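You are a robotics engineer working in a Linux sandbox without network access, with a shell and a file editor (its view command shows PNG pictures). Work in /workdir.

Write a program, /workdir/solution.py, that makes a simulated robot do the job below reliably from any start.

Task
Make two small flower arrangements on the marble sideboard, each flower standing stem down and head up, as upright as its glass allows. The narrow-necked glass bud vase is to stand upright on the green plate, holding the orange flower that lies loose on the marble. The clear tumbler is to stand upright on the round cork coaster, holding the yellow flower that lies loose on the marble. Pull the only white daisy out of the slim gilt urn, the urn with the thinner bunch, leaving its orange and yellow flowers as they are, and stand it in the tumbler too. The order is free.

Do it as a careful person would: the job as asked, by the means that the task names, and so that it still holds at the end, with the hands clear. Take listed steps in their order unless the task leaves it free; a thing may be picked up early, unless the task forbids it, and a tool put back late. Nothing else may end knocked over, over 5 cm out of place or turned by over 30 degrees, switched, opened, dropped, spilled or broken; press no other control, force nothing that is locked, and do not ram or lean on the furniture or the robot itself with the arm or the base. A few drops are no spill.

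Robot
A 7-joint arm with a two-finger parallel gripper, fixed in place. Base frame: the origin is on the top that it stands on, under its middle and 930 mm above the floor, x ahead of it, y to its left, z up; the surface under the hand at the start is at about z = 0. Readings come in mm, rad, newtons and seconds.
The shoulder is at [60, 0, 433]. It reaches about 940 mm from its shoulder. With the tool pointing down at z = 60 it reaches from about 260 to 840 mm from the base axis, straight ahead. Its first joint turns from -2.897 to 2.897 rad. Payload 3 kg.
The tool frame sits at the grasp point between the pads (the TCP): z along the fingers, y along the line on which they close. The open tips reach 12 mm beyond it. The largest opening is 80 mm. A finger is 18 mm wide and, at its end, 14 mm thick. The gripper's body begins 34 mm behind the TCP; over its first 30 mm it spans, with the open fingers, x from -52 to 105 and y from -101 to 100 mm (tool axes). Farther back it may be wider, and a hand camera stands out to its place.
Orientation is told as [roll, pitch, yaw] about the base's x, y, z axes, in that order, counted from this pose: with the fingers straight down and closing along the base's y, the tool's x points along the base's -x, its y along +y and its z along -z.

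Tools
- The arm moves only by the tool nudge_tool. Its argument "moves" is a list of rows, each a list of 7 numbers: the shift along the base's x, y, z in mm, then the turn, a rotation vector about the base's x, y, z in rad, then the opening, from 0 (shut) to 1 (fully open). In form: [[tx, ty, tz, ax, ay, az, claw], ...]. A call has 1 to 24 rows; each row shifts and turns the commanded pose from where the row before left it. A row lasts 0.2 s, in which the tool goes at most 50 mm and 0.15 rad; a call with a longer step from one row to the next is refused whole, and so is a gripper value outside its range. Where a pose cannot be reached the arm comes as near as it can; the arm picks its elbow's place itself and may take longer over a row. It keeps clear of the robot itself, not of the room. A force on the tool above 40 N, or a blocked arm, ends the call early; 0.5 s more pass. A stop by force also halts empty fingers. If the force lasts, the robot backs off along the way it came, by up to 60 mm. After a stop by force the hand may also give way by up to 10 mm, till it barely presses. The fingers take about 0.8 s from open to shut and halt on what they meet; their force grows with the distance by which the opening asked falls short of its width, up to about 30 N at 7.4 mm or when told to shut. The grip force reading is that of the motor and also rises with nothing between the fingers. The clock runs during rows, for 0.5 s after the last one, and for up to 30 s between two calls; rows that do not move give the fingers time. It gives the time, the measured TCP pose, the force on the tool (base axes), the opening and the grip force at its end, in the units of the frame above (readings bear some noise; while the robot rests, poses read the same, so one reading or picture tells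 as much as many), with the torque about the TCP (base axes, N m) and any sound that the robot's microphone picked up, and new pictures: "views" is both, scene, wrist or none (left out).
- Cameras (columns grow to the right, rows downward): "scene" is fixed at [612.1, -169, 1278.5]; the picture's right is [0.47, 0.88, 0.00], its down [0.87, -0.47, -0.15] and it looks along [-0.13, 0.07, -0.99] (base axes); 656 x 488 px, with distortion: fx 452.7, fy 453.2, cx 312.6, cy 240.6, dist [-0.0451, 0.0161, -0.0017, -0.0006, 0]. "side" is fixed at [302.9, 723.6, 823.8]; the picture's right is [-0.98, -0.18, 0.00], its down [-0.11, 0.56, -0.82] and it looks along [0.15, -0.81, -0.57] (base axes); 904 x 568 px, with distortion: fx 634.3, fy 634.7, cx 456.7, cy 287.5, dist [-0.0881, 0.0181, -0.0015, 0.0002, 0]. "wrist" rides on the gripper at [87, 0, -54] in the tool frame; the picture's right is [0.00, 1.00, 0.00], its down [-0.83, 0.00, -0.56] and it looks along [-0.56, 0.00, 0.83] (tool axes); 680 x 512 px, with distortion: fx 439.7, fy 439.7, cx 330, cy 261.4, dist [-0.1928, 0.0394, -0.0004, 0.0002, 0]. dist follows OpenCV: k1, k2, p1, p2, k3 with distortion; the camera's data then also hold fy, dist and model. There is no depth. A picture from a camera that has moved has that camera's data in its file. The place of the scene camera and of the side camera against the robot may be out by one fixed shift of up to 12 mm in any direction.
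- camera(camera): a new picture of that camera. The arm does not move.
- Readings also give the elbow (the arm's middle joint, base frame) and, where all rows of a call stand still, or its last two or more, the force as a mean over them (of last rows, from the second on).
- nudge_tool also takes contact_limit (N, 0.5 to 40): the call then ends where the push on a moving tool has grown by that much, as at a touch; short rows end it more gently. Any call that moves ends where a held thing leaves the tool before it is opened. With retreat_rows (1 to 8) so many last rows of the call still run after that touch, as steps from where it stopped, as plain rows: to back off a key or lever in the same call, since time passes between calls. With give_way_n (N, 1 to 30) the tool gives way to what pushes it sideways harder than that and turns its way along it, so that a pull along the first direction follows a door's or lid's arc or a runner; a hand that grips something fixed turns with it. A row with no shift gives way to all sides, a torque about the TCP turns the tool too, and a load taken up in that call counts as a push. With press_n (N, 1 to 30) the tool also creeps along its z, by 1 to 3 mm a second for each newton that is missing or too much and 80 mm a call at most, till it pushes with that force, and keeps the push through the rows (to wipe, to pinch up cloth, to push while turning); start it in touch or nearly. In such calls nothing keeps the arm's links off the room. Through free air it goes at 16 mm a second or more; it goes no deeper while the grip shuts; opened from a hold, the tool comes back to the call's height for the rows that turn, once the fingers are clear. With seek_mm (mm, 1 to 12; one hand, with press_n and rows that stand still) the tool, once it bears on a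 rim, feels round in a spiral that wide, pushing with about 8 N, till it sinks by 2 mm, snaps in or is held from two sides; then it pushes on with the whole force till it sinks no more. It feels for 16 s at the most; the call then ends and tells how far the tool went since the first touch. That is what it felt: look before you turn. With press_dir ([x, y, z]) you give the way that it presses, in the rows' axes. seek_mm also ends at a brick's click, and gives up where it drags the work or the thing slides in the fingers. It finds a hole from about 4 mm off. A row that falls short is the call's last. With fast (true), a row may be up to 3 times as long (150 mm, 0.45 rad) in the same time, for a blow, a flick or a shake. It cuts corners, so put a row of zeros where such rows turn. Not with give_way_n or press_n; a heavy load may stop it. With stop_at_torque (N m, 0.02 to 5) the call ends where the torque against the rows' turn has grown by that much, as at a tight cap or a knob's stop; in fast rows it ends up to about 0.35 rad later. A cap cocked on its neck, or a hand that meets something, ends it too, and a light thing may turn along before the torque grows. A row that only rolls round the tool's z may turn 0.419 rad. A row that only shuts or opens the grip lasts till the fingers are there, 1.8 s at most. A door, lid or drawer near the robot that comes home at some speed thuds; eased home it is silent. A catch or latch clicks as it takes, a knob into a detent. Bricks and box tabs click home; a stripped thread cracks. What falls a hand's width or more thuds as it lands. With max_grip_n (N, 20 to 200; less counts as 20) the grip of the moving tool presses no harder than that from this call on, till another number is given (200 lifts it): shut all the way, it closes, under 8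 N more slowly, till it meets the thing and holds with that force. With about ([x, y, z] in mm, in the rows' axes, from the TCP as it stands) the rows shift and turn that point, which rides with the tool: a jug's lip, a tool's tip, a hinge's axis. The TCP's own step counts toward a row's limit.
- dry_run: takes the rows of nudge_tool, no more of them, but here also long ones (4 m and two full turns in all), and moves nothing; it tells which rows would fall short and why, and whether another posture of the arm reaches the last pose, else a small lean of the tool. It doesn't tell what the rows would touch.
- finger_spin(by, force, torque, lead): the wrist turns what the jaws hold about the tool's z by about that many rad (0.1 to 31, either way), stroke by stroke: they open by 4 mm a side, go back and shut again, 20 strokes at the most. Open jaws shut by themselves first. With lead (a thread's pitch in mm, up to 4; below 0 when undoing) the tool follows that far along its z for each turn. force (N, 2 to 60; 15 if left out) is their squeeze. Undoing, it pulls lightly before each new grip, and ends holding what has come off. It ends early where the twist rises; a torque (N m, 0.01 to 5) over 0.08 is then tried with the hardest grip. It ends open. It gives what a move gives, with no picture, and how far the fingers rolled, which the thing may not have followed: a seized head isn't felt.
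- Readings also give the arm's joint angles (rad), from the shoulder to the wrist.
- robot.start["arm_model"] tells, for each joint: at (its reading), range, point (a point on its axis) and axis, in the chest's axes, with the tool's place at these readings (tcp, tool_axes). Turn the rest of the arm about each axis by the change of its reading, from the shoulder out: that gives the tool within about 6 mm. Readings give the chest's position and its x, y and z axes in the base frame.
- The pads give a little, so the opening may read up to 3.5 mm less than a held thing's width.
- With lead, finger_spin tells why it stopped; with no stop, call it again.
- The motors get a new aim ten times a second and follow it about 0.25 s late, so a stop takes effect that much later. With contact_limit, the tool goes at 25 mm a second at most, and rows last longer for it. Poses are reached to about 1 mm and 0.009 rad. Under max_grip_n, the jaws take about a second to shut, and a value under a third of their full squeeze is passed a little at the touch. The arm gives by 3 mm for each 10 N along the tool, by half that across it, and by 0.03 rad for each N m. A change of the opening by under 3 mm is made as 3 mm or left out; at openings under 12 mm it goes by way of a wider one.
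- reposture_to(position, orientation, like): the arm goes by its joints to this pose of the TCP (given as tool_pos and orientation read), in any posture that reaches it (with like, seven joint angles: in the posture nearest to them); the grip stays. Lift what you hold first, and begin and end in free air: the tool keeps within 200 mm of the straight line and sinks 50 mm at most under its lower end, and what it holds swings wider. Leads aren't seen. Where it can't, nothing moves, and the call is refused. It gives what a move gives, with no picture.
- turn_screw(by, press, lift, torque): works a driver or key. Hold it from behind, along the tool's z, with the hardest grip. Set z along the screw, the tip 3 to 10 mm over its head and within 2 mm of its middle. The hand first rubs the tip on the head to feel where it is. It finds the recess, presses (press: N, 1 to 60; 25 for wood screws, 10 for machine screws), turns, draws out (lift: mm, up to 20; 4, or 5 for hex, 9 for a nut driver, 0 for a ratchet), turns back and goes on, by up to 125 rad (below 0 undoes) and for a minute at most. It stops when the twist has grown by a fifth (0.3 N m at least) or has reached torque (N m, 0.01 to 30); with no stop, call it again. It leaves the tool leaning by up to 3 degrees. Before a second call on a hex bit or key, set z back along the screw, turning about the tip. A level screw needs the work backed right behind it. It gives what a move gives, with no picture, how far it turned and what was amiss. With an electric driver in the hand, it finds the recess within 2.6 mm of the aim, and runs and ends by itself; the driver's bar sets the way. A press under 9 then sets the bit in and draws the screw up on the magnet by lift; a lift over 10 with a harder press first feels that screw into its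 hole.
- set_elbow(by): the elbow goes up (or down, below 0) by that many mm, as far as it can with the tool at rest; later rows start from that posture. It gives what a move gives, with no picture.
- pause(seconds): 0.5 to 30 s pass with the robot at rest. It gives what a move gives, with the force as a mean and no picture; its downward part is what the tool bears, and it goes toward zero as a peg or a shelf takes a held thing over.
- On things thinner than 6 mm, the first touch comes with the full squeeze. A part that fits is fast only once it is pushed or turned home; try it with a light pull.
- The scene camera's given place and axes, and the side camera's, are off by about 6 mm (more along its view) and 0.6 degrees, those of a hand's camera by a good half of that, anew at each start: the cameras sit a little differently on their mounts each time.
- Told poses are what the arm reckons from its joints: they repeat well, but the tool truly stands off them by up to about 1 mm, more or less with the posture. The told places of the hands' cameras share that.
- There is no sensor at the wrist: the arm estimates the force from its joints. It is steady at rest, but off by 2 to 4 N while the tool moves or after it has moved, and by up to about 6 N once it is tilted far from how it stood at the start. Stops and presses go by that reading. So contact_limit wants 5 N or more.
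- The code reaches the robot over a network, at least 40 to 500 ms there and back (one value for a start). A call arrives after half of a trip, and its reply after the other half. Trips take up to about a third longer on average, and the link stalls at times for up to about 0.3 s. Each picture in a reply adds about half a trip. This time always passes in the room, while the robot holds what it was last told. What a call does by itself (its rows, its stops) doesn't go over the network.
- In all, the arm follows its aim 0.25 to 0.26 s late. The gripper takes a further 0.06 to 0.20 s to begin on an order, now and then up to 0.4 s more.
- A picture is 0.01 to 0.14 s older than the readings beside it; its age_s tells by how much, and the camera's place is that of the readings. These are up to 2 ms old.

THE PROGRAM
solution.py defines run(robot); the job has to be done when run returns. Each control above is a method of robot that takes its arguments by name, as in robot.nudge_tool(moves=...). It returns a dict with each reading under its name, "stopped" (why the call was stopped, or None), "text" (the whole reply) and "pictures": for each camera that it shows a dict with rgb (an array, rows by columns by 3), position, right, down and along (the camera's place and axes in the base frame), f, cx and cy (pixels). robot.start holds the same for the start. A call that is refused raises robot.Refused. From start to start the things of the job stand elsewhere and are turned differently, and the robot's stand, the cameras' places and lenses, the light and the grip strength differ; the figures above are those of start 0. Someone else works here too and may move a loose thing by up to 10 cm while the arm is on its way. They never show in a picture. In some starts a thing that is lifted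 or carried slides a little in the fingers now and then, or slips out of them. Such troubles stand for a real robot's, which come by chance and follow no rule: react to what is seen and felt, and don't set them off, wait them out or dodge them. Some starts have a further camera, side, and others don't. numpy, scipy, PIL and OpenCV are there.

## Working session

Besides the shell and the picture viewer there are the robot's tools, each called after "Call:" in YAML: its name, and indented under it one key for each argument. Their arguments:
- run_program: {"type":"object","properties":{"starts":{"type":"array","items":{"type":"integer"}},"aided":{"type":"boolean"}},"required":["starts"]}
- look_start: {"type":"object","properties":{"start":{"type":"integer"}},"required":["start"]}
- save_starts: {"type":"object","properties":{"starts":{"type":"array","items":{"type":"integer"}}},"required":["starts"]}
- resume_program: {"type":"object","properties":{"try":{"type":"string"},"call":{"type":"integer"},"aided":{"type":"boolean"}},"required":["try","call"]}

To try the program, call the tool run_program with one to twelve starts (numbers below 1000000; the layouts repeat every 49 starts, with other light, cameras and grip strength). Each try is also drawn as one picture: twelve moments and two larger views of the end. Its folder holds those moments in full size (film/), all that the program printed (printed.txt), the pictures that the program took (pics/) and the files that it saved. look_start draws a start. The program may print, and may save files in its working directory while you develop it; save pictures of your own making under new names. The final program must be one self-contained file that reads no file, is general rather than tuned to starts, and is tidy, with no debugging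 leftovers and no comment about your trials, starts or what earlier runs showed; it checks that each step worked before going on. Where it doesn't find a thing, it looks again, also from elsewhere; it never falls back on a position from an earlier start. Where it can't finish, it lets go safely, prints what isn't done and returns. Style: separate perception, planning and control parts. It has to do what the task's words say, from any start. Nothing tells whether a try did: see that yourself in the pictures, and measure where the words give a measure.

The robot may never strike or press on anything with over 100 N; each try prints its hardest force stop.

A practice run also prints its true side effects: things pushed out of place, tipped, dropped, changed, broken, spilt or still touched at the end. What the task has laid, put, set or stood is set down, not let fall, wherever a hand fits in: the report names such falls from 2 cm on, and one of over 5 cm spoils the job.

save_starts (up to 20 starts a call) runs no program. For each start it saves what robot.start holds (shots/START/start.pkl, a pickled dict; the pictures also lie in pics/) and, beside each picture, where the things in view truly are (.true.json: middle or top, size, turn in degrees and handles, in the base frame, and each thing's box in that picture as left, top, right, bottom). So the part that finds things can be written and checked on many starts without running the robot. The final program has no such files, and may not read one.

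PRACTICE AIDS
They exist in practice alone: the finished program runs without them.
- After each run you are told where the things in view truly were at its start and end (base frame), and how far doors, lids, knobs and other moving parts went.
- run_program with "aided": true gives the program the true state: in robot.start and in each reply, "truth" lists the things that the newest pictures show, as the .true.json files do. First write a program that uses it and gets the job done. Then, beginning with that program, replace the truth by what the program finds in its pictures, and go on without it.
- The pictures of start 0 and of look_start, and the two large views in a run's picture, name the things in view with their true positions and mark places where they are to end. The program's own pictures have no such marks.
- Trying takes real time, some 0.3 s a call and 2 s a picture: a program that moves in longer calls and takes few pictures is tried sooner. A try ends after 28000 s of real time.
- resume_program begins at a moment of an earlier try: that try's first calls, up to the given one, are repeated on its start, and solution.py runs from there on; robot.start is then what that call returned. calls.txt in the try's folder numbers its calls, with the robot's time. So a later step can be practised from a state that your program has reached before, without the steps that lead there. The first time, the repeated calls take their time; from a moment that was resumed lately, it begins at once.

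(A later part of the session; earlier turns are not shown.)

```bash
cd /workdir && wc -l src/*.py && cat src/36_moves.py
```

```text
    20 src/00_head.py
   115 src/10_geometry.py
   195 src/15_things.py
   219 src/20_camera.py
   224 src/22_rounds.py
   183 src/24_flowers.py
   100 src/26_held.py
   191 src/28_observer.py
   112 src/30_arm.py
   184 src/32_room.py
   236 src/34_search.py
   411 src/36_moves.py
    95 src/40_control.py
   456 src/50_job.py
  2741 total
# =============================================================================
# Planning: where to look from
# =============================================================================

CAMERA_AT, CAMERA_ALONG = np.array([86.7, 0.0, -53.7]), unit([-0.562, 0.0, 0.827])
AROUND = np.radians(np.arange(0, 360, 15))
SIGHT_PAST_FINGERS, SIGHT_PAST_BLOOM = 0.12, 0.39    # how far above the picture's middle to aim


def camera_pose(eye, along, right, raised=SIGHT_PAST_FINGERS):
    """The tool pose that puts the wrist camera at a point, sighting along a direction."""
    axes = tool_axes(along, right) @ tool_axes(turn(CLOSING, raised) @ CAMERA_ALONG, CLOSING).T
    return make_pose(axes, eye - axes @ CAMERA_AT)


def lookout_pose(azimuth):
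    """A pose high and close to the robot's own axis, from which it sees as far as it can reach."""
    return camera_pose(heading(azimuth) * 280 + UP * 800, leaning(azimuth, 0.42), heading(azimuth), 0.15)


def look_options(layout, target, distance, hand, tilts, ignore=(), unlike=(), raised=SIGHT_PAST_FINGERS):
    """Poses from which the wrist camera sees a target with bare marble behind it.

    Sights like those of some earlier views are avoided; things to ignore may be in the way of the sight.
    """
    room, sight_room = room_of(layout), room_of(layout, [*ignore, PLATE, COASTER])
    options = []
    for tilt, tilt_cost in tilts:
        for azimuth in AROUND[::2] if tilt else AROUND[:1]:
            along = leaning(azimuth, tilt)
            eye, ground = target - along * distance, target + along * target[2] / np.cos(tilt)
            if eye @ layout.marble.along < 60:
                continue
            line = np.linspace(eye, ground, 30)
            gap = min(sight_room.distance(line).min(), stand_distance(line).min() + 20)
            cost = tilt_cost + 3 * np.clip(1 - gap / 60, 0, 2) ** 2 + 3 * (not layout.marble.holds(ground, 30))
            cost += sum(8 * max(1 - angle_between(along, target - view.eye) / 0.7, 0) for view in unlike)
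            for roll in AROUND[::3]:
                right = turn(along, roll) @ heading(azimuth + np.pi / 2)
                pose = camera_pose(eye, along, right, raised)
                same_roll = sum(0.5 * (1 + right @ view.pose[:3, 0]) for view in unlike[-2:])
                options.append(Manoeuvre([Leg(pose, room, hand)], cost + same_roll + 0.3 * (1 + pose[2, 2])))
    return options


# =============================================================================
# Planning: moving a glass
# =============================================================================

APPROACH_OPENING = {VASE: 64.0, TUMBLER: 36.0}
SPINS = np.radians([0, 25, -25, 50, -50, 80, -80, 110, -110, 145, -145])
HOOK_DEPTH, HOOK_PULL = 16.0, 22.0      # how far a finger reaches past the tumbler's rim, and then draws it


@dataclass
class Grip:
    """The poses by which the open hand comes to shut on a glass, and the one in which it would hold it upright."""
    poses: list
    opening: float
    upright: np.ndarray
    cost: float
    push: float = 0.0   # what the hand may feel on its way in, in newtons


def pinch(axes, point):
    """The tool pose with some axes that has the middle of its pads at a point."""
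    return make_pose(axes, point - axes[:, 2] * PAD_MIDDLE)


def glass_approach(glass, grip):
    """The two poses by which the open hand comes to a grip, and leaves it."""
    if glass is VASE:
        return shifted(grip, -grip[:3, 2] * 50 + UP * 20), shifted(grip, -grip[:3, 2] * 25)
    return shifted(grip, -grip[:3, 2] * 30 + UP * 40), shifted(grip, UP * 30)


def on_wall(foot, axes, outward):
    """The tool pose, near some axes, that holds the tumbler's wall on one side."""
    axes = turn(np.cross(UP, outward), TUMBLER_TAPER) @ axes
    return pinch(axes, foot + outward * (TUMBLER.radius - 1.6) + UP * (TUMBLER.height - 11))


def plain_grips(glass, foot):
    """Grips on the vase's neck or the tumbler's wall, tilted so that the camera keeps looking down on the rim."""
    for azimuth, tilt in product(AROUND, np.radians([0, 15, 25, 35, 45, 55] + [68, 80] * (glass is VASE))):
        axes = tool_axes(leaning(azimuth, tilt), heading(azimuth - np.pi / 2))
        on_neck = pinch(axes, foot + UP * (glass.height - 20))
        for pose in [on_neck] if glass is VASE else [on_wall(foot, axes, side * axes[:, 1]) for side in (1, -1)]:
            yield Grip([*glass_approach(glass, pose), pose], APPROACH_OPENING[glass], pose, 1.2 * (tilt - 0.2) ** 2)


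def hooking_grips(foot):
    """Grips on a far-off tumbler: a finger hooks the near rim and tips the glass into the wide open hand.

    At the very end of the arm's reach the finger stops short at first, and slides deeper as it draws.
    """
    asides, tilts = np.radians([0, 12, -12, 24, -24]), np.radians([38, 44])
    for aside, tilt, side, short in product(asides, tilts, (1, -1), (0.0, 6.0, 11.0)):
        azimuth = bearing(foot - SHOULDER) + aside
        away, along = heading(azimuth), leaning(azimuth, tilt)
        axes = tool_axes(along, away * side)
        rim = foot + UP * TUMBLER.height - away * (TUMBLER.radius - 3.0)
        hook = make_pose(axes, rim - axes[:, 1] * side * FULL_OPENING / 2 + along * (HOOK_DEPTH - TIP_REACH))
        way_in = [shifted(hook, shift - along * short) for shift in (UP * 60 - away * 25, UP * 35, 0.0)]
        upright = on_wall(foot, tool_axes(-UP, away * side), -away)
        yield Grip([*way_in, shifted(hook, -away * HOOK_PULL)], FULL_OPENING, upright, 4.0 + short / 4, push=8.0)


def glass_picks(layout, glass, goal):
    """Legs: those of a grip, and the glass lifted."""
    foot, contents = layout.places[glass], layout.kinds_in(glass)
    whole_room, room, free_room = room_of(layout), room_of(layout, [glass]), room_of(layout, [glass, *contents])
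    lean, options = turn_between(UP, layout.leans.get(glass, UP)), []
    for grip in [*plain_grips(glass, foot), *(hooking_grips(foot) if glass is TUMBLER and not contents else ())]:
        grip.poses = [turned_about(pose, lean, foot + UP * glass.height) for pose in grip.poses]
        open_hand, full_hand = Hand(grip.opening), Hand(20.0, glass_load(layout, glass, grip.upright), near_top=True)
        at_goal = min(spin_cost(spin) + stretch_cost(greatest_bend(carried(grip.upright, foot, goal, spin)))
                      for spin in SPINS)
        legs = [Leg(pose, room if k else whole_room, open_hand) for k, pose in enumerate(grip.poses)]
        lifted = Leg(shifted(grip.poses[-1], UP * 20), free_room, full_hand)
        options.append(Manoeuvre(legs + [lifted], grip.cost + at_goal / 2, grip))
    return options


def spin_cost(spin):
    return 0.15 * spin ** 2


def carried(pose, foot, place, spin):
    """The tool's pose once the foot of the glass that it holds is at a place, spun about the upright."""
    return shifted(turned_about(pose, about_z(spin), foot), place - foot)


def glass_carries(layout, glass, held, load, pose, goal):
    """Ways to carry a glass upright to a goal, best low and over bare marble; held is its frame in the tool frame.

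    Some first draw it back, from afar or from under a bunch.
    The last four legs: over the goal, set down, and two by which the open hand leaves.
    """
    carrying, setting, leaving = Hand(20.0, load, near_top=True), Hand(20.0), Hand(APPROACH_OPENING[glass])
    aloft = [glass, *layout.kinds_in(glass)]
    room, low_room = room_of(layout, aloft), room_of(layout, [*aloft, PLATE, COASTER])
    clutter = room_of(layout, [*aloft, SUPPORT[glass]])
    axis, foot = (pose @ held)[:3, 2:].T
    upright, across = turned_about(pose, turn_between(axis, UP), foot), unit(np.cross(goal - foot, UP))
    options = []
    for spin in SPINS:
        down = carried(upright, foot, goal, spin)
        far, near = glass_approach(glass, down)
        ending = [Leg(down, room, setting), Leg(near, room, leaving), Leg(far, room, leaving)]
        if not np.isfinite(least_cost(Manoeuvre(ending))):
            continue
        for height, detour, drawn in product((40.0, 80.0, 125.0, 185.0), (0, 70, -70, 140, -140), (0, 50, 170)):
            start, end = at_height(foot - heading(bearing(pose[:3, 2])) * drawn, height), at_height(goal, height)
            middle = (start + end) / 2 + across * detour
            route = [start, (start + middle) / 2, middle, (middle + end) / 2, end]
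            legs = [Leg(carried(upright, foot, place, spin * k / 4), room if drawn and not k else low_room, carrying)
                    for k, place in enumerate(route)]
            cost = spin_cost(spin) + (height - 40) / 25 + (abs(detour) + drawn) / 150
            below = np.linspace([foot, *route[:-1]], route, 4) * [1, 1, 0] + UP * 10
            cost += 5 * (not layout.marble.holds(middle, 60)) + 8 * np.mean(clutter.distance(below) < 45)
            options.append(Manoeuvre([Leg(pose, low_room, setting)] + legs + ending, cost))
    return options


def held_frame(grip, foot):
    """The frame of a glass in that of the tool that holds it."""
    return np.linalg.inv(shifted(grip.upright, -foot))


def plan_glass_pick(layout, glass, goal, now, failed=()):
    """The pick from which a glass can best be carried to a goal."""
    def carry(pick):
        held, load = held_frame(pick.note, layout.places[glass]), glass_load(layout, glass, pick.note.upright)
        return cheapest(glass_carries(layout, glass, held, load, pick.poses[-1], goal), pick.last_joints, stay=True)
    return best_with_sequel(ranked(shunning(glass_picks(layout, glass, goal), failed), now, 16), carry)


# =============================================================================
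# Planning: moving a flower
# =============================================================================

STEM_OPENING = 32.0
OPEN_TIPS = np.array([(x, side * (STEM_OPENING / 2 + 14), TIP_REACH) for x in (-9, 9) for side in (-1, 1)])
DAISY_HOLD_IN_URN = 218.0
HOVER = 4.0     # the height of a stem's tip over a glass's floor while it is moved sideways


@dataclass(frozen=True)
class Seat:
    """How a flower is brought to rest in its glass. Radii count towards the wall that it leans on."""
    tip_radius: float
    lean: float
    way_in: tuple       # the tip's radius above the glass, low in it, and before the last slow stretch


# The straight yellow flower stays up by the tumbler's wall if no gap is left there: it is eased a little beyond it.
# The daisy's bent stem is steady only across the tumbler, with its tip in the floor's far corner and its bend down.
SEATS = {ORANGE: Seat(0.0, 0.0, (0.0, 0.0, 0.0)),
         YELLOW: Seat(33.7, 0.055, (12.0, 20.0, 27.0)),
         DAISY: Seat(-30.5, 0.68, (-4.0, -25.0, -29.0))}
AS_PICKED = Flower.pointing(YELLOW, [-YELLOW.hold, 0, PAD_MIDDLE], heading(0), UP).frame


@dataclass
class Stance:
    """A flower as it is to stand, and the way from its glass's axis to the wall that it rests on."""
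    flower: Flower
    out: np.ndarray
    cost: float = 0.0


def room_below(layout, pose):
    """How far the tips of the fingers, open for a stem, are above what is below them."""
    tips = to_base(pose, OPEN_TIPS)
    return (tips[:, 2] - layout.surface(tips)).min()


def stem_picks(layout, flower, holds, pitches, sides=(1,), draws=(0.0,)):
    """Picks of a flower that lies, or leans in a glass, at some distances from its tip.

    On side 1 the camera is towards the head. A lying flower may be drawn back along its stem as it is lifted.
    Legs: before the stem, at it, and two by which the flower comes free of the marble or the glass.
    """
    glass = layout.holder_of(flower)
    room, hand = room_of(layout, [flower.kind]), Hand(STEM_OPENING, near_top=glass is None)
    rolls = wrap(AROUND) if glass else np.radians(np.arange(-72, 73, 12))
    options = []
    for hold, side in product(holds, sides):
        stem = unit(flower.at(hold + 1) - flower.at(hold))
        square = tool_axes(-np.cross(stem, np.cross(UP, stem)), np.cross(stem, UP) * side)
        for pitch, roll, drawn in product(pitches, rolls, draws[:1] if glass else draws):
            axes = turn(stem, roll) @ turn(square[:, 1], -pitch) @ square
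            grip = pinch(axes, flower.at(hold))
            raised = max(2.0 - room_below(layout, grip), 0.0)
            if raised > 5.0:
                continue
            grip = shifted(grip, -axes[:, 2] * raised)
            full = Hand(5.0, NO_LOAD if glass else flower_load(flower.in_frame(grip)), near_top=True)
            loose = shifted(grip, flower.axis * 22 + UP * 6 if glass else UP * 35 - heading(bearing(stem)) * drawn)
            free = shifted(loose, UP * (glass.depth if glass else 35))
            legs = [Leg(shifted(grip, -axes[:, 2] * 70), room, hand), Leg(grip, room, hand),
                    Leg(loose, room, hand), Leg(free, room, full)]
            cost = 12 * pitch ** 2 + (1 if glass else 8) * roll ** 2 + raised / 3 + drawn / 100
            options.append(Manoeuvre(legs, cost + np.sqrt((flower.kind.hold - hold) / 10)))
    return options


def urn_picks(layout, daisy):
    """Picks of the daisy's stem from over the middle of the bunch, with the camera on top.

    Legs: before the stem, at it, drawn out of the holder, above the bunch.
    """
    room, hand = room_of(layout, [DAISY]), Hand(STEM_OPENING)
    options = []
    for aside in np.radians([0, 8, -8, 16, -16, 25, -25]):
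        azimuth = bearing(daisy.frame[:3, 0]) + aside
        for pitch in np.radians([30, 34, 38, 42]):
            along = leaning(azimuth, np.pi / 2 - pitch)
            grip = pinch(tool_axes(along, np.cross(along, daisy.upper_axis)), daisy.at(DAISY_HOLD_IN_URN))
            lifts = [HOLDER_TOP - HOLDER_FLOOR + 15, BUNCH_TOP - HOLDER_FLOOR + 25]
            shifts = [UP * 14 - heading(azimuth) * 35, 0.0] + [UP * lift for lift in lifts]
            legs = [Leg(shifted(grip, shift), room, hand) for shift in shifts]
            options.append(Manoeuvre(legs, 3 * aside ** 2 + 6 * (pitch - np.radians(30))))
    return options


def plan_flower_pick(layout, flower, now, failed=()):
    """The best pick from which a flower can go into its glass: just below its head, which the camera then sees."""
    holds, pitches = (flower.kind.hold, flower.kind.hold - 10), np.radians([0, 10, -10, 20])
    in_urn = layout.holder_of(flower) is SLIM_URN
    picks = urn_picks(layout, flower) if in_urn else stem_picks(layout, flower, holds, pitches)
    return cheapest(shunning(picks, failed), now)


def realigned(poses, old, new):
    """Poses that were planned round one estimate of a flower, moved to another."""
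    hold = old.at(old.kind.hold)
    matrix, shift = turn_between(old.upper_axis, new.upper_axis), new.at(new.kind.hold) - hold
    return [shifted(turned_about(pose, matrix, hold), shift) for pose in poses]


def pinched(held):
    """A flower in the tool frame, once the closing pads have turned and pushed its stem into their plane."""
    stem = held.upper_axis
    between = held.head + stem * ((UP * PAD_MIDDLE - held.head) @ stem)
    motion = turned_about(np.eye(4), turn_between(stem, stem * [1, 0, 1]), between)
    return held.moved(shifted(motion, -between * [0, 1, 0]))


def crowding(layout, flower):
    """How unwelcome it is that a flower in the tumbler is so near to the other one, or to the vase."""
    low, cost = np.linspace(0, 100, 11), 0.0
    for other in (layout.flowers[kind] for kind in layout.kinds_in(TUMBLER)):
        stems = np.linalg.norm(flower.at(low)[:, None] - other.at(low), axis=-1).min()
        cost += 20 * max(1 - stems / 28, 0) ** 2 + 3 * (max(95 - level_gap(flower.head, other.head), 0) / 20) ** 2
    if layout.knows(VASE):
        cost += 6 * max(1 - level_gap(flower.head, layout.places[VASE]) / 260, 0) ** 2
    return cost + 4 * (not layout.marble.holds(flower.head, 60))


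def stances(layout, held):
    """The ways in which a held flower may stand in its glass; the yellow one best with the pads square to the wall."""
    kind, glass, seat = held.kind, GLASS_FOR[held.kind], SEATS[held.kind]
    floor = layout.places[glass] + UP * glass.floor
    fingers, off_centre = bearing(held.frame[2, :2]), floor - layout.places.get(SUPPORT[glass], floor)
    found = []
    for azimuth in AROUND:
        out = heading(azimuth)
        nudging = max(off_centre @ out - 3.0, 0.0) / 3
        tip, axis = floor + out * seat.tip_radius, -leaning(azimuth + np.pi, seat.lean)
        for spin in np.radians([0, 15, -15, 40, -40, 180, 165, -165, 140, -140]) if kind is YELLOW else [fingers]:
            flower = Flower.pointing(kind, tip, axis, heading(azimuth + spin - fingers))
            cost = crowding(layout, flower) if glass is TUMBLER else 0.0
            found.append(Stance(flower, out, cost + (14 * np.sin(spin) ** 2 + nudging) * (kind is YELLOW)))
    return found


def insertion(layout, held, stance, rooms=None):
    """Legs: the tip above the glass, low in it, hovering over its floor, and at its place."""
    kind, seat = held.kind, SEATS[held.kind]
    room, open_room = rooms or insertion_rooms(layout, kind)
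    down = stance.flower.frame @ np.linalg.inv(held.frame)
    above, low, hovering = (shifted(down, stance.out * (radius - seat.tip_radius) + UP * height)
                            for radius, height in zip(seat.way_in, (GLASS_FOR[kind].depth + 24, 14.0, HOVER)))
    full, upper = Hand(5.0, flower_load(held), True), Hand(5.0, flower_load(held, kind.hold))
    legs = [Leg(above, open_room, full), Leg(low, open_room, full), Leg(hovering, room, upper), Leg(down, room, upper)]
    return Manoeuvre(legs, stance.cost, stance)


def insertion_rooms(layout, kind):
    return room_of(layout, [kind]), room_of(layout, [kind, GLASS_FOR[kind], PLATE, COASTER])


def retreats(layout, kind, pose):
    """Ways for the open hand to leave a flower; the yellow one back and down, from under a head that might sink."""
    room, hand, options = room_of(layout, [kind]), Hand(), []
    back = -pose[:3, 2]
    if kind is not YELLOW:
        clear = shifted(pose, back * 75)
        for rise in (130.0, 90.0, 50.0):
            legs = [Leg(stop, room, hand) for stop in (pose, clear, shifted(clear, UP * rise))]
            options.append(Manoeuvre(legs, (130 - rise) / 60))
        return options
    for sink in (45.0, 25.0, 0.0):
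        clear = shifted(pose, heading(bearing(back)) * 75 - UP * sink)
        for aside in (0.0, 0.35, -0.35, 0.7, -0.7):
            for length in (140.0, 100.0, 60.0, 10.0):
                away = shifted(clear, heading(bearing(back) + aside) * length)
                legs = [Leg(stop, room, hand) for stop in (pose, clear, away, shifted(away, UP * (130 + sink)))]
                options.append(Manoeuvre(legs, 2 * aside ** 2 + (45 - sink) / 30 + (140 - length) / 50))
    return options


def plan_insertion(layout, held, now):
    """The best way to stand a held flower in its glass and to get away; the daisy leaves room for the others."""
    def later(flowers):
        after = replace(layout, flowers=flowers)
        return sum(effort(after, kind, now) for kind in (YELLOW, ORANGE)) / 2 if held.kind is DAISY else 0.0

    def sequel(option):
        retreat = cheapest(retreats(layout, held.kind, option.poses[-1]), option.last_joints, stay=True)
        return retreat and replace(retreat, cost=retreat.cost + later({**layout.flowers, DAISY: option.note.flower}))
    rooms = insertion_rooms(layout, held.kind)
    options = [insertion(layout, held, stance, rooms) for stance in stances(layout, held)]
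    count = len(AROUND) if held.kind is DAISY else 10
    return best_with_sequel(ranked(options, now, count), sequel, 0.3 + later(layout.flowers))


def effort(layout, kind, now):
    """What it will cost to pick up a marigold and to stand it in its glass, if that is yet to be done."""
    if not layout.knows(kind) or not layout.knows(GLASS_FOR[kind]) or layout.is_done(kind):
        return 0.0
    others = replace(layout, flowers={other: flower for other, flower in layout.flowers.items() if other is not kind})
    plans = plan_flower_pick(layout, layout.flowers[kind], now), plan_insertion(others, Flower(kind, AS_PICKED), now)
    return sum(plan.cost if plan else 40.0 for plan in plans)


def lay_downs(layout, held):
    """Ways to lay a held flower on the bare marble. Legs: above its place, at it, the open hand risen."""
    room, full, empty = room_of(layout, [held.kind]), Hand(5.0, flower_load(held), near_top=True), Hand(STEM_OPENING)
    in_tool, span = tool_axes(held.head - held.tip, CLOSING * np.sign(held.axis[0])), norm(held.head - held.tip)
    options = []
    for tip in Chart.over(layout.marble, 90.0).points.reshape(-1, 3) + UP * STEM_RADIUS:
        for azimuth in AROUND[::3]:
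            chord = heading(azimuth) * span + UP * (RESTING_HEAD - STEM_RADIUS)
            if layout.marble.holds([tip, tip + chord], 90).all():
                axes = tool_axes(chord, heading(azimuth - np.pi / 2)) @ in_tool.T
                down = make_pose(axes, tip - axes @ held.tip)
                down = shifted(down, UP * max(6.0 - room_below(layout, down), 0.0))
                above = shifted(down, UP * 70)
                options.append(Manoeuvre([Leg(above, room, full), Leg(down, room, full), Leg(above, room, empty)]))
    return options


def plan_lay_down(layout, held, now):
    """The best way to lay a held flower down where it can be picked up well."""
    def pick(option):
        return plan_flower_pick(layout, held.moved(option.poses[1]), option.last_joints)
    return best_with_sequel(ranked(lay_downs(layout, held), now, 12), pick)


def plan_flower_rescue(layout, flower, now, failed):
    """The best pick of any sort from which a flower that rests in a tight place can be laid down elsewhere."""
    def lay_down(pick):
        return plan_lay_down(layout, flower.in_frame(pick.poses[1]), pick.last_joints)
    holds, pitches = np.linspace(50.0, flower.kind.hold, 6), np.radians(np.arange(-48, 49, 12))
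    picks = stem_picks(layout, flower, holds, pitches, (1, -1), (0.0, 60.0))
    return best_with_sequel(ranked(shunning(picks, failed), now, 20), lay_down, 3.0)
```

```bash
cd /workdir && cat src/50_job.py
```

```text
# =============================================================================
# The job: going places and looking
# =============================================================================

# Tilts of the line of sight, each with its cost.
FROM_ABOVE = ((0.0, 0.0), (0.3, 0.2), (0.6, 1.0))
STEEPLY = ((0.3, 0.0), (0.55, 0.3), (0.8, 1.0))
ASLANT = ((0.8, 0.0), (0.6, 0.5), (1.0, 0.5))
SPARE_LOOKS = 2


def required(plan, what):
    if plan is None:
        raise Setback(f'no way was found to {what}')
    return plan


class Looker:
    """Takes the arm along free ways, and to where its camera sees what has to be measured."""

    def __init__(self, robot):
        self.arm, self.observer = Arm(robot), Observer()
        self.layout = self.observer.layout
        self.load = NO_LOAD     # balls that cover what is in the hand
        self.flower = None      # a flower in the hand, in the tool frame
        self.inspected = set()  # the glasses that were seen closely since the hand last took or left anything
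        self.rough_marble = find_marble([self.view('scene')]) or Marble(heading(np.pi / 2), 0.0)

    @property
    def marble(self):
        return self.layout.marble or self.rough_marble

    @property
    def hand(self):
        return Hand(max(self.arm.asked_opening, 5.0), self.load)

    @property
    def knows_room(self):
        return len(self.layout.urns) == 2

    @property
    def room(self):
        return room_of(self.layout) if self.knows_room else blind_room(self.marble)

    def begin(self, manoeuvre, what):
        """Takes the arm to the posture in which a manoeuvre begins."""
        goal = required(manoeuvre, what).joints
        over = self.layout.marble if self.layout.held else None
        self.arm.travel(required(find_way(self.arm.joints, goal, self.room, self.hand, over), what), self.note_bump)
        return manoeuvre

    def note_bump(self):
        """Keeps later ways off the place where the arm has just met something."""
        self.layout.bumps.append(likely_contact(self.arm.joints, self.room, self.hand))

    def view(self, camera='wrist'):
        view = View(self.arm.picture(camera), self.observer.mount if camera == 'wrist' else None)
        in_hand = self.flower.moved(self.arm.pose).outline() if self.flower else []
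        return view.without(robot_outline(self.arm.joints, self.arm.opening) + in_hand)

    def look(self, target, distance, tilts, ignore=(), unlike=()):
        raised = SIGHT_PAST_BLOOM if self.layout.held else SIGHT_PAST_FINGERS
        for farther in (1.0, 1.3, 1.7):
            options = look_options(self.layout, target, distance * farther, self.hand, tilts, ignore, unlike, raised)
            if plan := cheapest(options, self.arm.joints):
                break
        self.begin(plan, 'a place to look from')
        return self.view()

    def go_to_lookout(self, aside):
        pose = lookout_pose(bearing(self.marble.along) + aside)
        self.begin(cheapest([Manoeuvre([Leg(pose, self.room, self.hand)])], self.arm.joints), 'a lookout')

    def surveys(self):
        """Sets of pictures of the whole marble: from the lookouts, then from nearer and from other sides."""
        if not self.knows_room:
            pose = self.arm.pose
            self.arm.move([make_pose(pose[:3, :3], heading(bearing(pose[:3, 3])) * 330 + UP * 680)], 40.0)
        views = []
        for lookouts in ((-0.7, 0.0), (0.45, -0.35)):
            if not views or not self.knows_room:
                for aside in lookouts:
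                    self.go_to_lookout(aside)
                    views += [self.view()] if views else [self.view(), self.view('scene')]
                yield views
        for tilts in (STEEPLY, ASLANT) if self.knows_room else ():
            marble = self.marble
            for ahead in (250.0, 500.0, 750.0):
                target, views = marble.along * ahead + marble.outward * (marble.front - 0.45 * MARBLE_DEPTH), []
                for _ in range(2):
                    views.append(self.look(target + UP * 60, 480.0, tilts, unlike=views))
                yield views

    def search(self, _):
        """Looks for all that is missing."""
        observer, all_views = self.observer, []
        for views in self.surveys():
            observer.survey(views)
            all_views += views
            if not observer.missing:
                return
        observer.search_aslant(all_views)
        if observer.missing:
            raise Setback('not found: ' + ', '.join(thing.name for thing in observer.missing))

    def locate(self, thing, looks, rise=0.0, distance=250.0, tilts=STEEPLY):
        """Measures a round thing in so many close looks, with more from elsewhere if it doesn't show or has moved."""
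        layout, views, good = self.layout, [], []
        while len(good) < looks:
            if len(views) >= looks + SPARE_LOOKS:
                self.observer.forget(thing, *layout.kinds_in(thing))
                raise Setback(f'the {thing.name} is not where it was')
            place, contents = layout.places[thing], layout.kinds_in(thing)
            target = place + UP * (thing.height + rise)
            views.append(self.look(target, distance, tilts, [thing, SWAY, *contents], views))
            if self.observer.spot(thing, views[-1], SHIFTED):
                shift = at_height(layout.places[thing] - place, 0)
                good = (good if norm(shift) < CLOSE_BY else []) + views[-1:]
                for kind in contents:
                    layout.flowers[kind] = Flower(kind, shifted(layout.flowers[kind].frame, shift))
        return good

    def study(self, kind, holder, views):
        """Measures a flower in two pictures, or more from elsewhere, and gives them; none if it doesn't show."""
        views = list(views)
        while len(views) < 2 or not self.observer.measure_flower(kind, views, holder):
            if len(views) >= 2 + SPARE_LOOKS:
                self.observer.forget(kind, *[SLIM_URN] * (holder is SLIM_URN))
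                return []
            flower = self.layout.flowers[kind]
            if holder is SLIM_URN:
                views.append(self.look(flower.head, 230.0, ASLANT if views else STEEPLY, [kind, holder], views))
            elif holder:
                views.append(self.look(flower.at(150), 330.0, ASLANT, [kind, holder, SWAY], views))
            else:
                views.append(self.look(flower.at(125), 330.0, FROM_ABOVE, [kind], views))
        return views

    def inspect(self, glass):
        """Measures a glass, its support and the flowers in it from two sides."""
        layout = self.layout
        kinds = [kind for kind in (DAISY, YELLOW, ORANGE) if kind in layout.kinds_in(glass)]
        views = self.locate(glass, 2, 150.0 - glass.height, 380.0, ASLANT) if kinds else self.locate(glass, 2)
        support = SUPPORT[glass]
        if layout.is_done(glass) and not any([self.observer.spot(support, view) for view in views]):
            self.locate(support, 1)
        try:
            lost = [kind.name for kind in kinds if not self.study(kind, glass, views)]
        finally:
            self.observer.forget(*[SWAY] * (glass is TUMBLER))
        if lost:
            raise Setback(f'not seen in the {glass.name}: ' + ', '.join(lost))
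        self.inspected.add(glass)


# =============================================================================
# The job: taking and leaving things
# =============================================================================

TOUCH_RANGE = 7.0       # how much higher or lower than planned a thing may come to rest


class Handler(Looker):
    """Picks up and sets down glasses and flowers, and checks each stage."""

    def __init__(self, robot):
        super().__init__(robot)
        self.way_out = []       # poses that lead the hand out of where it is
        self.failed = []        # the first poses of the picks that have come to nothing since the last good one
        self.glass_frame = self.riders = None   # a held glass and the flowers in it, in the tool frame
        self.origin = self.tracker = None       # where a held glass stood; what follows a held flower

    @property
    def foot(self):
        """Where the foot of the held glass is."""
        return (self.arm.pose @ self.glass_frame)[:3, 3]

    def begin_pick(self, plan, thing):
        what = f'take the {thing.name}'
        self.failed.append(required(plan, what).poses[0])
        return self.begin(plan, what).poses

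    def take(self, thing, load):
        self.arm.set_opening(0.0)
        self.inspected.clear()
        if not self.arm.grips:
            raise Setback(f'the fingers missed the {thing.name}')
        self.layout.held, self.load, self.failed = thing, load, []
        self.observer.forget(*self.layout.kinds_in(thing), thing)

    def let_go(self, opening):
        self.arm.set_opening(opening)
        self.layout.held, self.load, self.flower, self.tracker = None, NO_LOAD, None, None

    def back_out(self):
        """After a setback: opens the hand if nothing is in it, and leaves the way it came."""
        if self.arm.asked_opening == 0 and not (self.layout.held and self.arm.grips):
            self.let_go(APPROACH_OPENING.get(self.layout.held, STEM_OPENING))
        self.arm.glide(self.way_out, 8.0, BUMP_FORCE)
        self.way_out = []

    def pick_glass(self, glass):
        arm, layout, support = self.arm, self.layout, SUPPORT[glass]
        arm.set_opening(APPROACH_OPENING[glass])
        self.locate(support, 1, tilts=FROM_ABOVE, distance=330.0)
        self.inspect(glass)
        if layout.is_done(glass):
            return
        planned = layout.places[glass]
        pick = plan_glass_pick(layout, glass, layout.places[support] + UP * support.floor, arm.joints, self.failed)
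        self.way_out, grip = self.begin_pick(pick, glass)[:1], pick.note
        arm.set_opening(grip.opening)
        for stretch in (grip.poses[1:2], grip.poses[2:]):
            if not self.observer.spot(glass, self.view(), SHIFTED) or level_gap(layout.places[glass], planned) > 12:
                raise Setback(f'the {glass.name} has moved')
            self.way_out.insert(0, arm.pose)
            arm.move([shifted(pose, layout.places[glass] - planned) for pose in stretch], 6.0, BUMP_FORCE + grip.push)
        self.origin, self.glass_frame = layout.places[glass], held_frame(grip, planned)
        self.riders = [layout.flowers[kind].in_frame(arm.pose) for kind in layout.kinds_in(glass)]
        self.take(glass, glass_load(layout, glass, shifted(grip.upright, self.origin - planned)))
        self.way_out = []
        arm.move([shifted(arm.pose, UP * 20)], 8.0)

    def carry_glass(self, glass, goal):
        arm = self.arm
        carries = glass_carries(self.layout, glass, self.glass_frame, self.load, arm.pose, goal)
        arm.move(required(cheapest(carries, arm.joints, stay=True), f'carry the {glass.name}').poses[1:-3], 20.0)
        if not arm.grips:
            raise Setback(f'the {glass.name} has slipped')

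    def lower_glass(self, glass):
        """Sets the held glass down where it is, and leaves it."""
        arm, layout, foot = self.arm, self.layout, self.foot
        place = at_height(foot, layout.surface(foot))
        if not arm.touch(shifted(arm.pose, place - foot - UP * 2 * TOUCH_RANGE)):
            raise Setback(f'the {glass.name} met nothing to stand on')
        self.let_go(APPROACH_OPENING[glass])
        layout.places[glass] = place
        layout.flowers.update({rider.kind: rider.moved(arm.pose) for rider in self.riders})
        far, near = glass_approach(glass, arm.pose)
        self.way_out = [far]
        arm.move([near, far], 10.0)
        self.way_out = []
        self.observer.spot(glass, self.view())

    def place_glass(self, glass):
        support = SUPPORT[glass]
        self.carry_glass(glass, self.layout.places[support] + UP * support.floor)
        view = self.view()
        if not self.observer.lies_still(support, view):
            if not self.observer.spot(support, view, SHIFTED):
                self.observer.forget(support)
            if not self.layout.knows(support) or level_gap(self.layout.places[support], self.foot) > 6:
                raise Setback(f'the {support.name} has moved')
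        self.lower_glass(glass)

    def put_glass_back(self, glass):
        self.carry_glass(glass, self.origin)
        self.lower_glass(glass)

    def pick_flower(self, kind):
        arm, layout = self.arm, self.layout
        arm.set_opening(STEM_OPENING)
        holder = layout.holder_of(layout.flowers[kind])
        views = self.study(kind, holder, [])
        if not views:
            raise Setback(f'the {kind.name} is not where it was')
        if layout.is_done(kind):
            return
        planned = layout.flowers[kind]
        pick = plan_flower_pick(layout, planned, arm.joints, self.failed)
        if pick is None and holder is not SLIM_URN:
            self.rescue_flower(planned)
            return
        poses = self.begin_pick(pick, kind)
        views.append(self.view())
        if not self.observer.shows_flower(planned, views[-1]) or not self.observer.measure_flower(kind, views, holder):
            raise Setback(f'the {kind.name} has moved')
        poses = realigned(poses, planned, layout.flowers[kind])
        held, view = self.grip_stem(layout.flowers[kind], poses), self.view()
        self.flower = pinched(held)
        self.tracker = HeadTracker(view, arm.pose, self.flower)
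        self.lift_flower(poses)

    def rescue_flower(self, flower):
        """Takes a flower wherever the hand fits; so held, it has to be laid down and picked up anew."""
        poses = self.begin_pick(plan_flower_rescue(self.layout, flower, self.arm.joints, self.failed), flower.kind)
        self.flower = self.grip_stem(flower, poses)
        self.lift_flower(poses)

    def grip_stem(self, flower, poses):
        """Shuts the hand on a flower, and gives that in the tool frame."""
        self.way_out = poses[:1]
        self.arm.move(poses[:2], 5.0, BUMP_FORCE)
        if (holder := self.layout.holder_of(flower)) in SUPPORT:
            self.observer.disturb(holder)
        held = flower.in_frame(self.arm.pose)
        self.take(flower.kind, flower_load(held))
        return held

    def lift_flower(self, poses):
        self.way_out = poses[2:]
        self.arm.move(poses[2:3], 6.0)
        self.way_out = poses[3:]
        self.arm.move(poses[3:], 15.0)
        self.way_out = []

    def follow_flower(self):
        """Measures anew how the held flower sits between the fingers."""
        flower = self.tracker.follow(self.view())
        if flower is None or not self.arm.grips:
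            raise Setback(f'the {self.layout.held.name} has slipped')
        self.flower, self.load = flower, flower_load(flower)

    def steer(self, stance, stage):
        """Takes the held flower to a stage of its insertion, and again if it slid on the way or came short."""
        for _ in range(4):
            goal = insertion(self.layout, self.flower, stance).poses[stage]
            stem = self.flower.at([0.0, self.flower.kind.hold])
            if np.abs(to_base(goal, stem) - to_base(self.arm.pose, stem)).max() < 1.8:
                break
            self.arm.move([goal], 4.0, BUMP_FORCE)
            self.follow_flower()

    def approach_glass(self, kind):
        """Brings the held flower above its glass, and tells how it is to stand there."""
        layout, glass = self.layout, GLASS_FOR[kind]
        self.follow_flower()
        self.locate(glass, 1, distance=340.0 if layout.kinds_in(glass) else 290.0)
        self.follow_flower()
        stance = self.begin(plan_insertion(layout, self.flower, self.arm.joints), f'the {glass.name}').note
        self.follow_flower()
        self.steer(stance, 0)
        return stance

    def seat_flower(self, kind, stance):
        """Lowers the held flower into its glass, eases it against the wall, and stands its tip on the floor."""
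        arm = self.arm
        self.observer.disturb(GLASS_FOR[kind])
        for stage in (1, 2):
            self.way_out.insert(0, arm.pose)
            self.steer(stance, stage)
        down = insertion(self.layout, self.flower, stance).poses[-1]
        if kind is DAISY:   # so slanting a stem would turn in the fingers before the floor is felt
            arm.move([down], 1.0, BUMP_FORCE)
        else:
            arm.move([shifted(down, UP * HOVER)], 1.0, BUMP_FORCE)
            if not arm.touch(shifted(down, -UP * 2 * TOUCH_RANGE), 1.0):
                raise Setback(f'the {kind.name} met no floor')
        self.follow_flower()

    def insert_flower(self, kind):
        self.seat_flower(kind, self.approach_glass(kind))
        self.leave_flower(kind)

    def leave_flower(self, kind):
        """Lets go of a flower in its glass, and takes the hand away."""
        arm, layout = self.arm, self.layout
        layout.flowers[kind] = self.flower.moved(arm.pose)
        self.let_go(FULL_OPENING)
        self.way_out = []
        retreat = cheapest(retreats(layout, kind, arm.pose), arm.joints, stay=True)
        if GLASS_FOR[kind] is TUMBLER:
            layout.places[SWAY] = layout.places[TUMBLER]
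        arm.move(retreat.poses[1:] if retreat else [shifted(arm.pose, -arm.pose[:3, 2] * 60)], 12.0)

    def lay_flower_down(self, kind):
        arm = self.arm
        poses = self.begin(plan_lay_down(self.layout, self.flower, arm.joints), f'lay the {kind.name} down').poses
        self.way_out = poses[2:]
        arm.touch(shifted(poses[1], -UP * 3))
        self.layout.flowers[kind] = self.flower.moved(arm.pose)
        self.let_go(STEM_OPENING)
        self.back_out()

    def lower_flower(self, _):
        """The last resort: lets go of a flower once it has met whatever is below it."""
        above = self.arm.pose
        self.arm.touch(make_pose(above[:3, :3], at_height(above[:3, 3], RESTING_HEAD)))
        self.let_go(STEM_OPENING)
        self.arm.glide([above], 10.0, BUMP_FORCE)


# =============================================================================
# The job: choosing the next step
# =============================================================================

MOST_STEPS = 80
MOST_TAKES = {TUMBLER: 5, VASE: 5, DAISY: 6, YELLOW: 8, ORANGE: 6}


class Job(Handler):
    """Does whatever the layout still lacks, step by step, till all is seen to be in place."""

    def __init__(self, robot):
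        super().__init__(robot)
        self.takes = Counter()      # how often each thing was in the hand
        self.tries = Counter()      # of each step, since the hand last took or left anything

    def wanted_steps(self):
        """The steps that would help, the most pressing first: a method, its thing, and how often to try it."""
        layout, held, missing = self.layout, self.layout.held, frozenset(self.observer.missing)
        if held in SUPPORT:
            steps = [(self.place_glass, held, 3)] * layout.knows(SUPPORT[held])
            return steps + [(self.put_glass_back, held, 1), (self.lower_glass, held, 2)]
        if held:
            step = (self.insert_flower, held, 3) if layout.knows(GLASS_FOR[held]) else (self.search, missing, 1)
            return [step] * bool(self.tracker) + [(self.lay_flower_down, held, 2), (self.lower_flower, held, 1)]
        steps = [(self.inspect, TUMBLER, 2)] * (layout.knows(SWAY) and layout.knows(TUMBLER))
        steps += [(self.search, missing, 2)] * bool(missing)
        if not self.knows_room:
            return steps
        to_take = [thing for thing, most in MOST_TAKES.items()
                   if layout.knows(thing) and not layout.is_done(thing) and self.takes[thing] < most]
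        steps += [(self.pick_glass, glass, 5) for glass in SUPPORT if glass in to_take and layout.knows(SUPPORT[glass])]
        steps += [(self.pick_flower, kind, 5) if glass in self.inspected else (self.inspect, glass, 2)
                  for kind, glass in GLASS_FOR.items() if kind in to_take and layout.is_done(glass)]
        unseen = [glass for glass in SUPPORT if layout.knows(glass) and glass not in self.inspected]
        return steps + [(self.inspect, glass, 2) for glass in unseen]

    def next_step(self):
        for method, thing, most in self.wanted_steps():
            if self.tries[method, thing] < most:
                return method, thing
        return None

    def attempt(self, method, thing):
        """Runs a step and counts it, unless it is a look that succeeds."""
        held = self.layout.held
        self.tries[method, thing] += 1
        try:
            method(thing)
            if method in (self.inspect, self.search):
                del self.tries[method, thing]
        except (Setback, self.arm.robot.Refused) as setback:
            print(f'Setback: {setback}.')
            self.back_out()
        if self.layout.held is not held:
            self.takes[self.layout.held] += 1
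            self.tries.clear()

    def run(self):
        for count in range(2 * MOST_STEPS):
            step = self.next_step()
            if step is None or (count >= MOST_STEPS and not self.layout.held):
                break
            self.attempt(*step)
        self.let_go(FULL_OPENING)
        self.attempt(self.go_to_lookout, 0.0)
        undone = [f'the {thing.name} does not stand upright {"on" if thing in SUPPORT else "in"} the {goal.name}'
                  for thing, goal in {**SUPPORT, **GLASS_FOR}.items() if not self.layout.is_done(thing)]
        print('Not done: ' + '; '.join(undone) + '.' if undone else 'Both arrangements are made.')


def run(robot):
    Job(robot).run()
```

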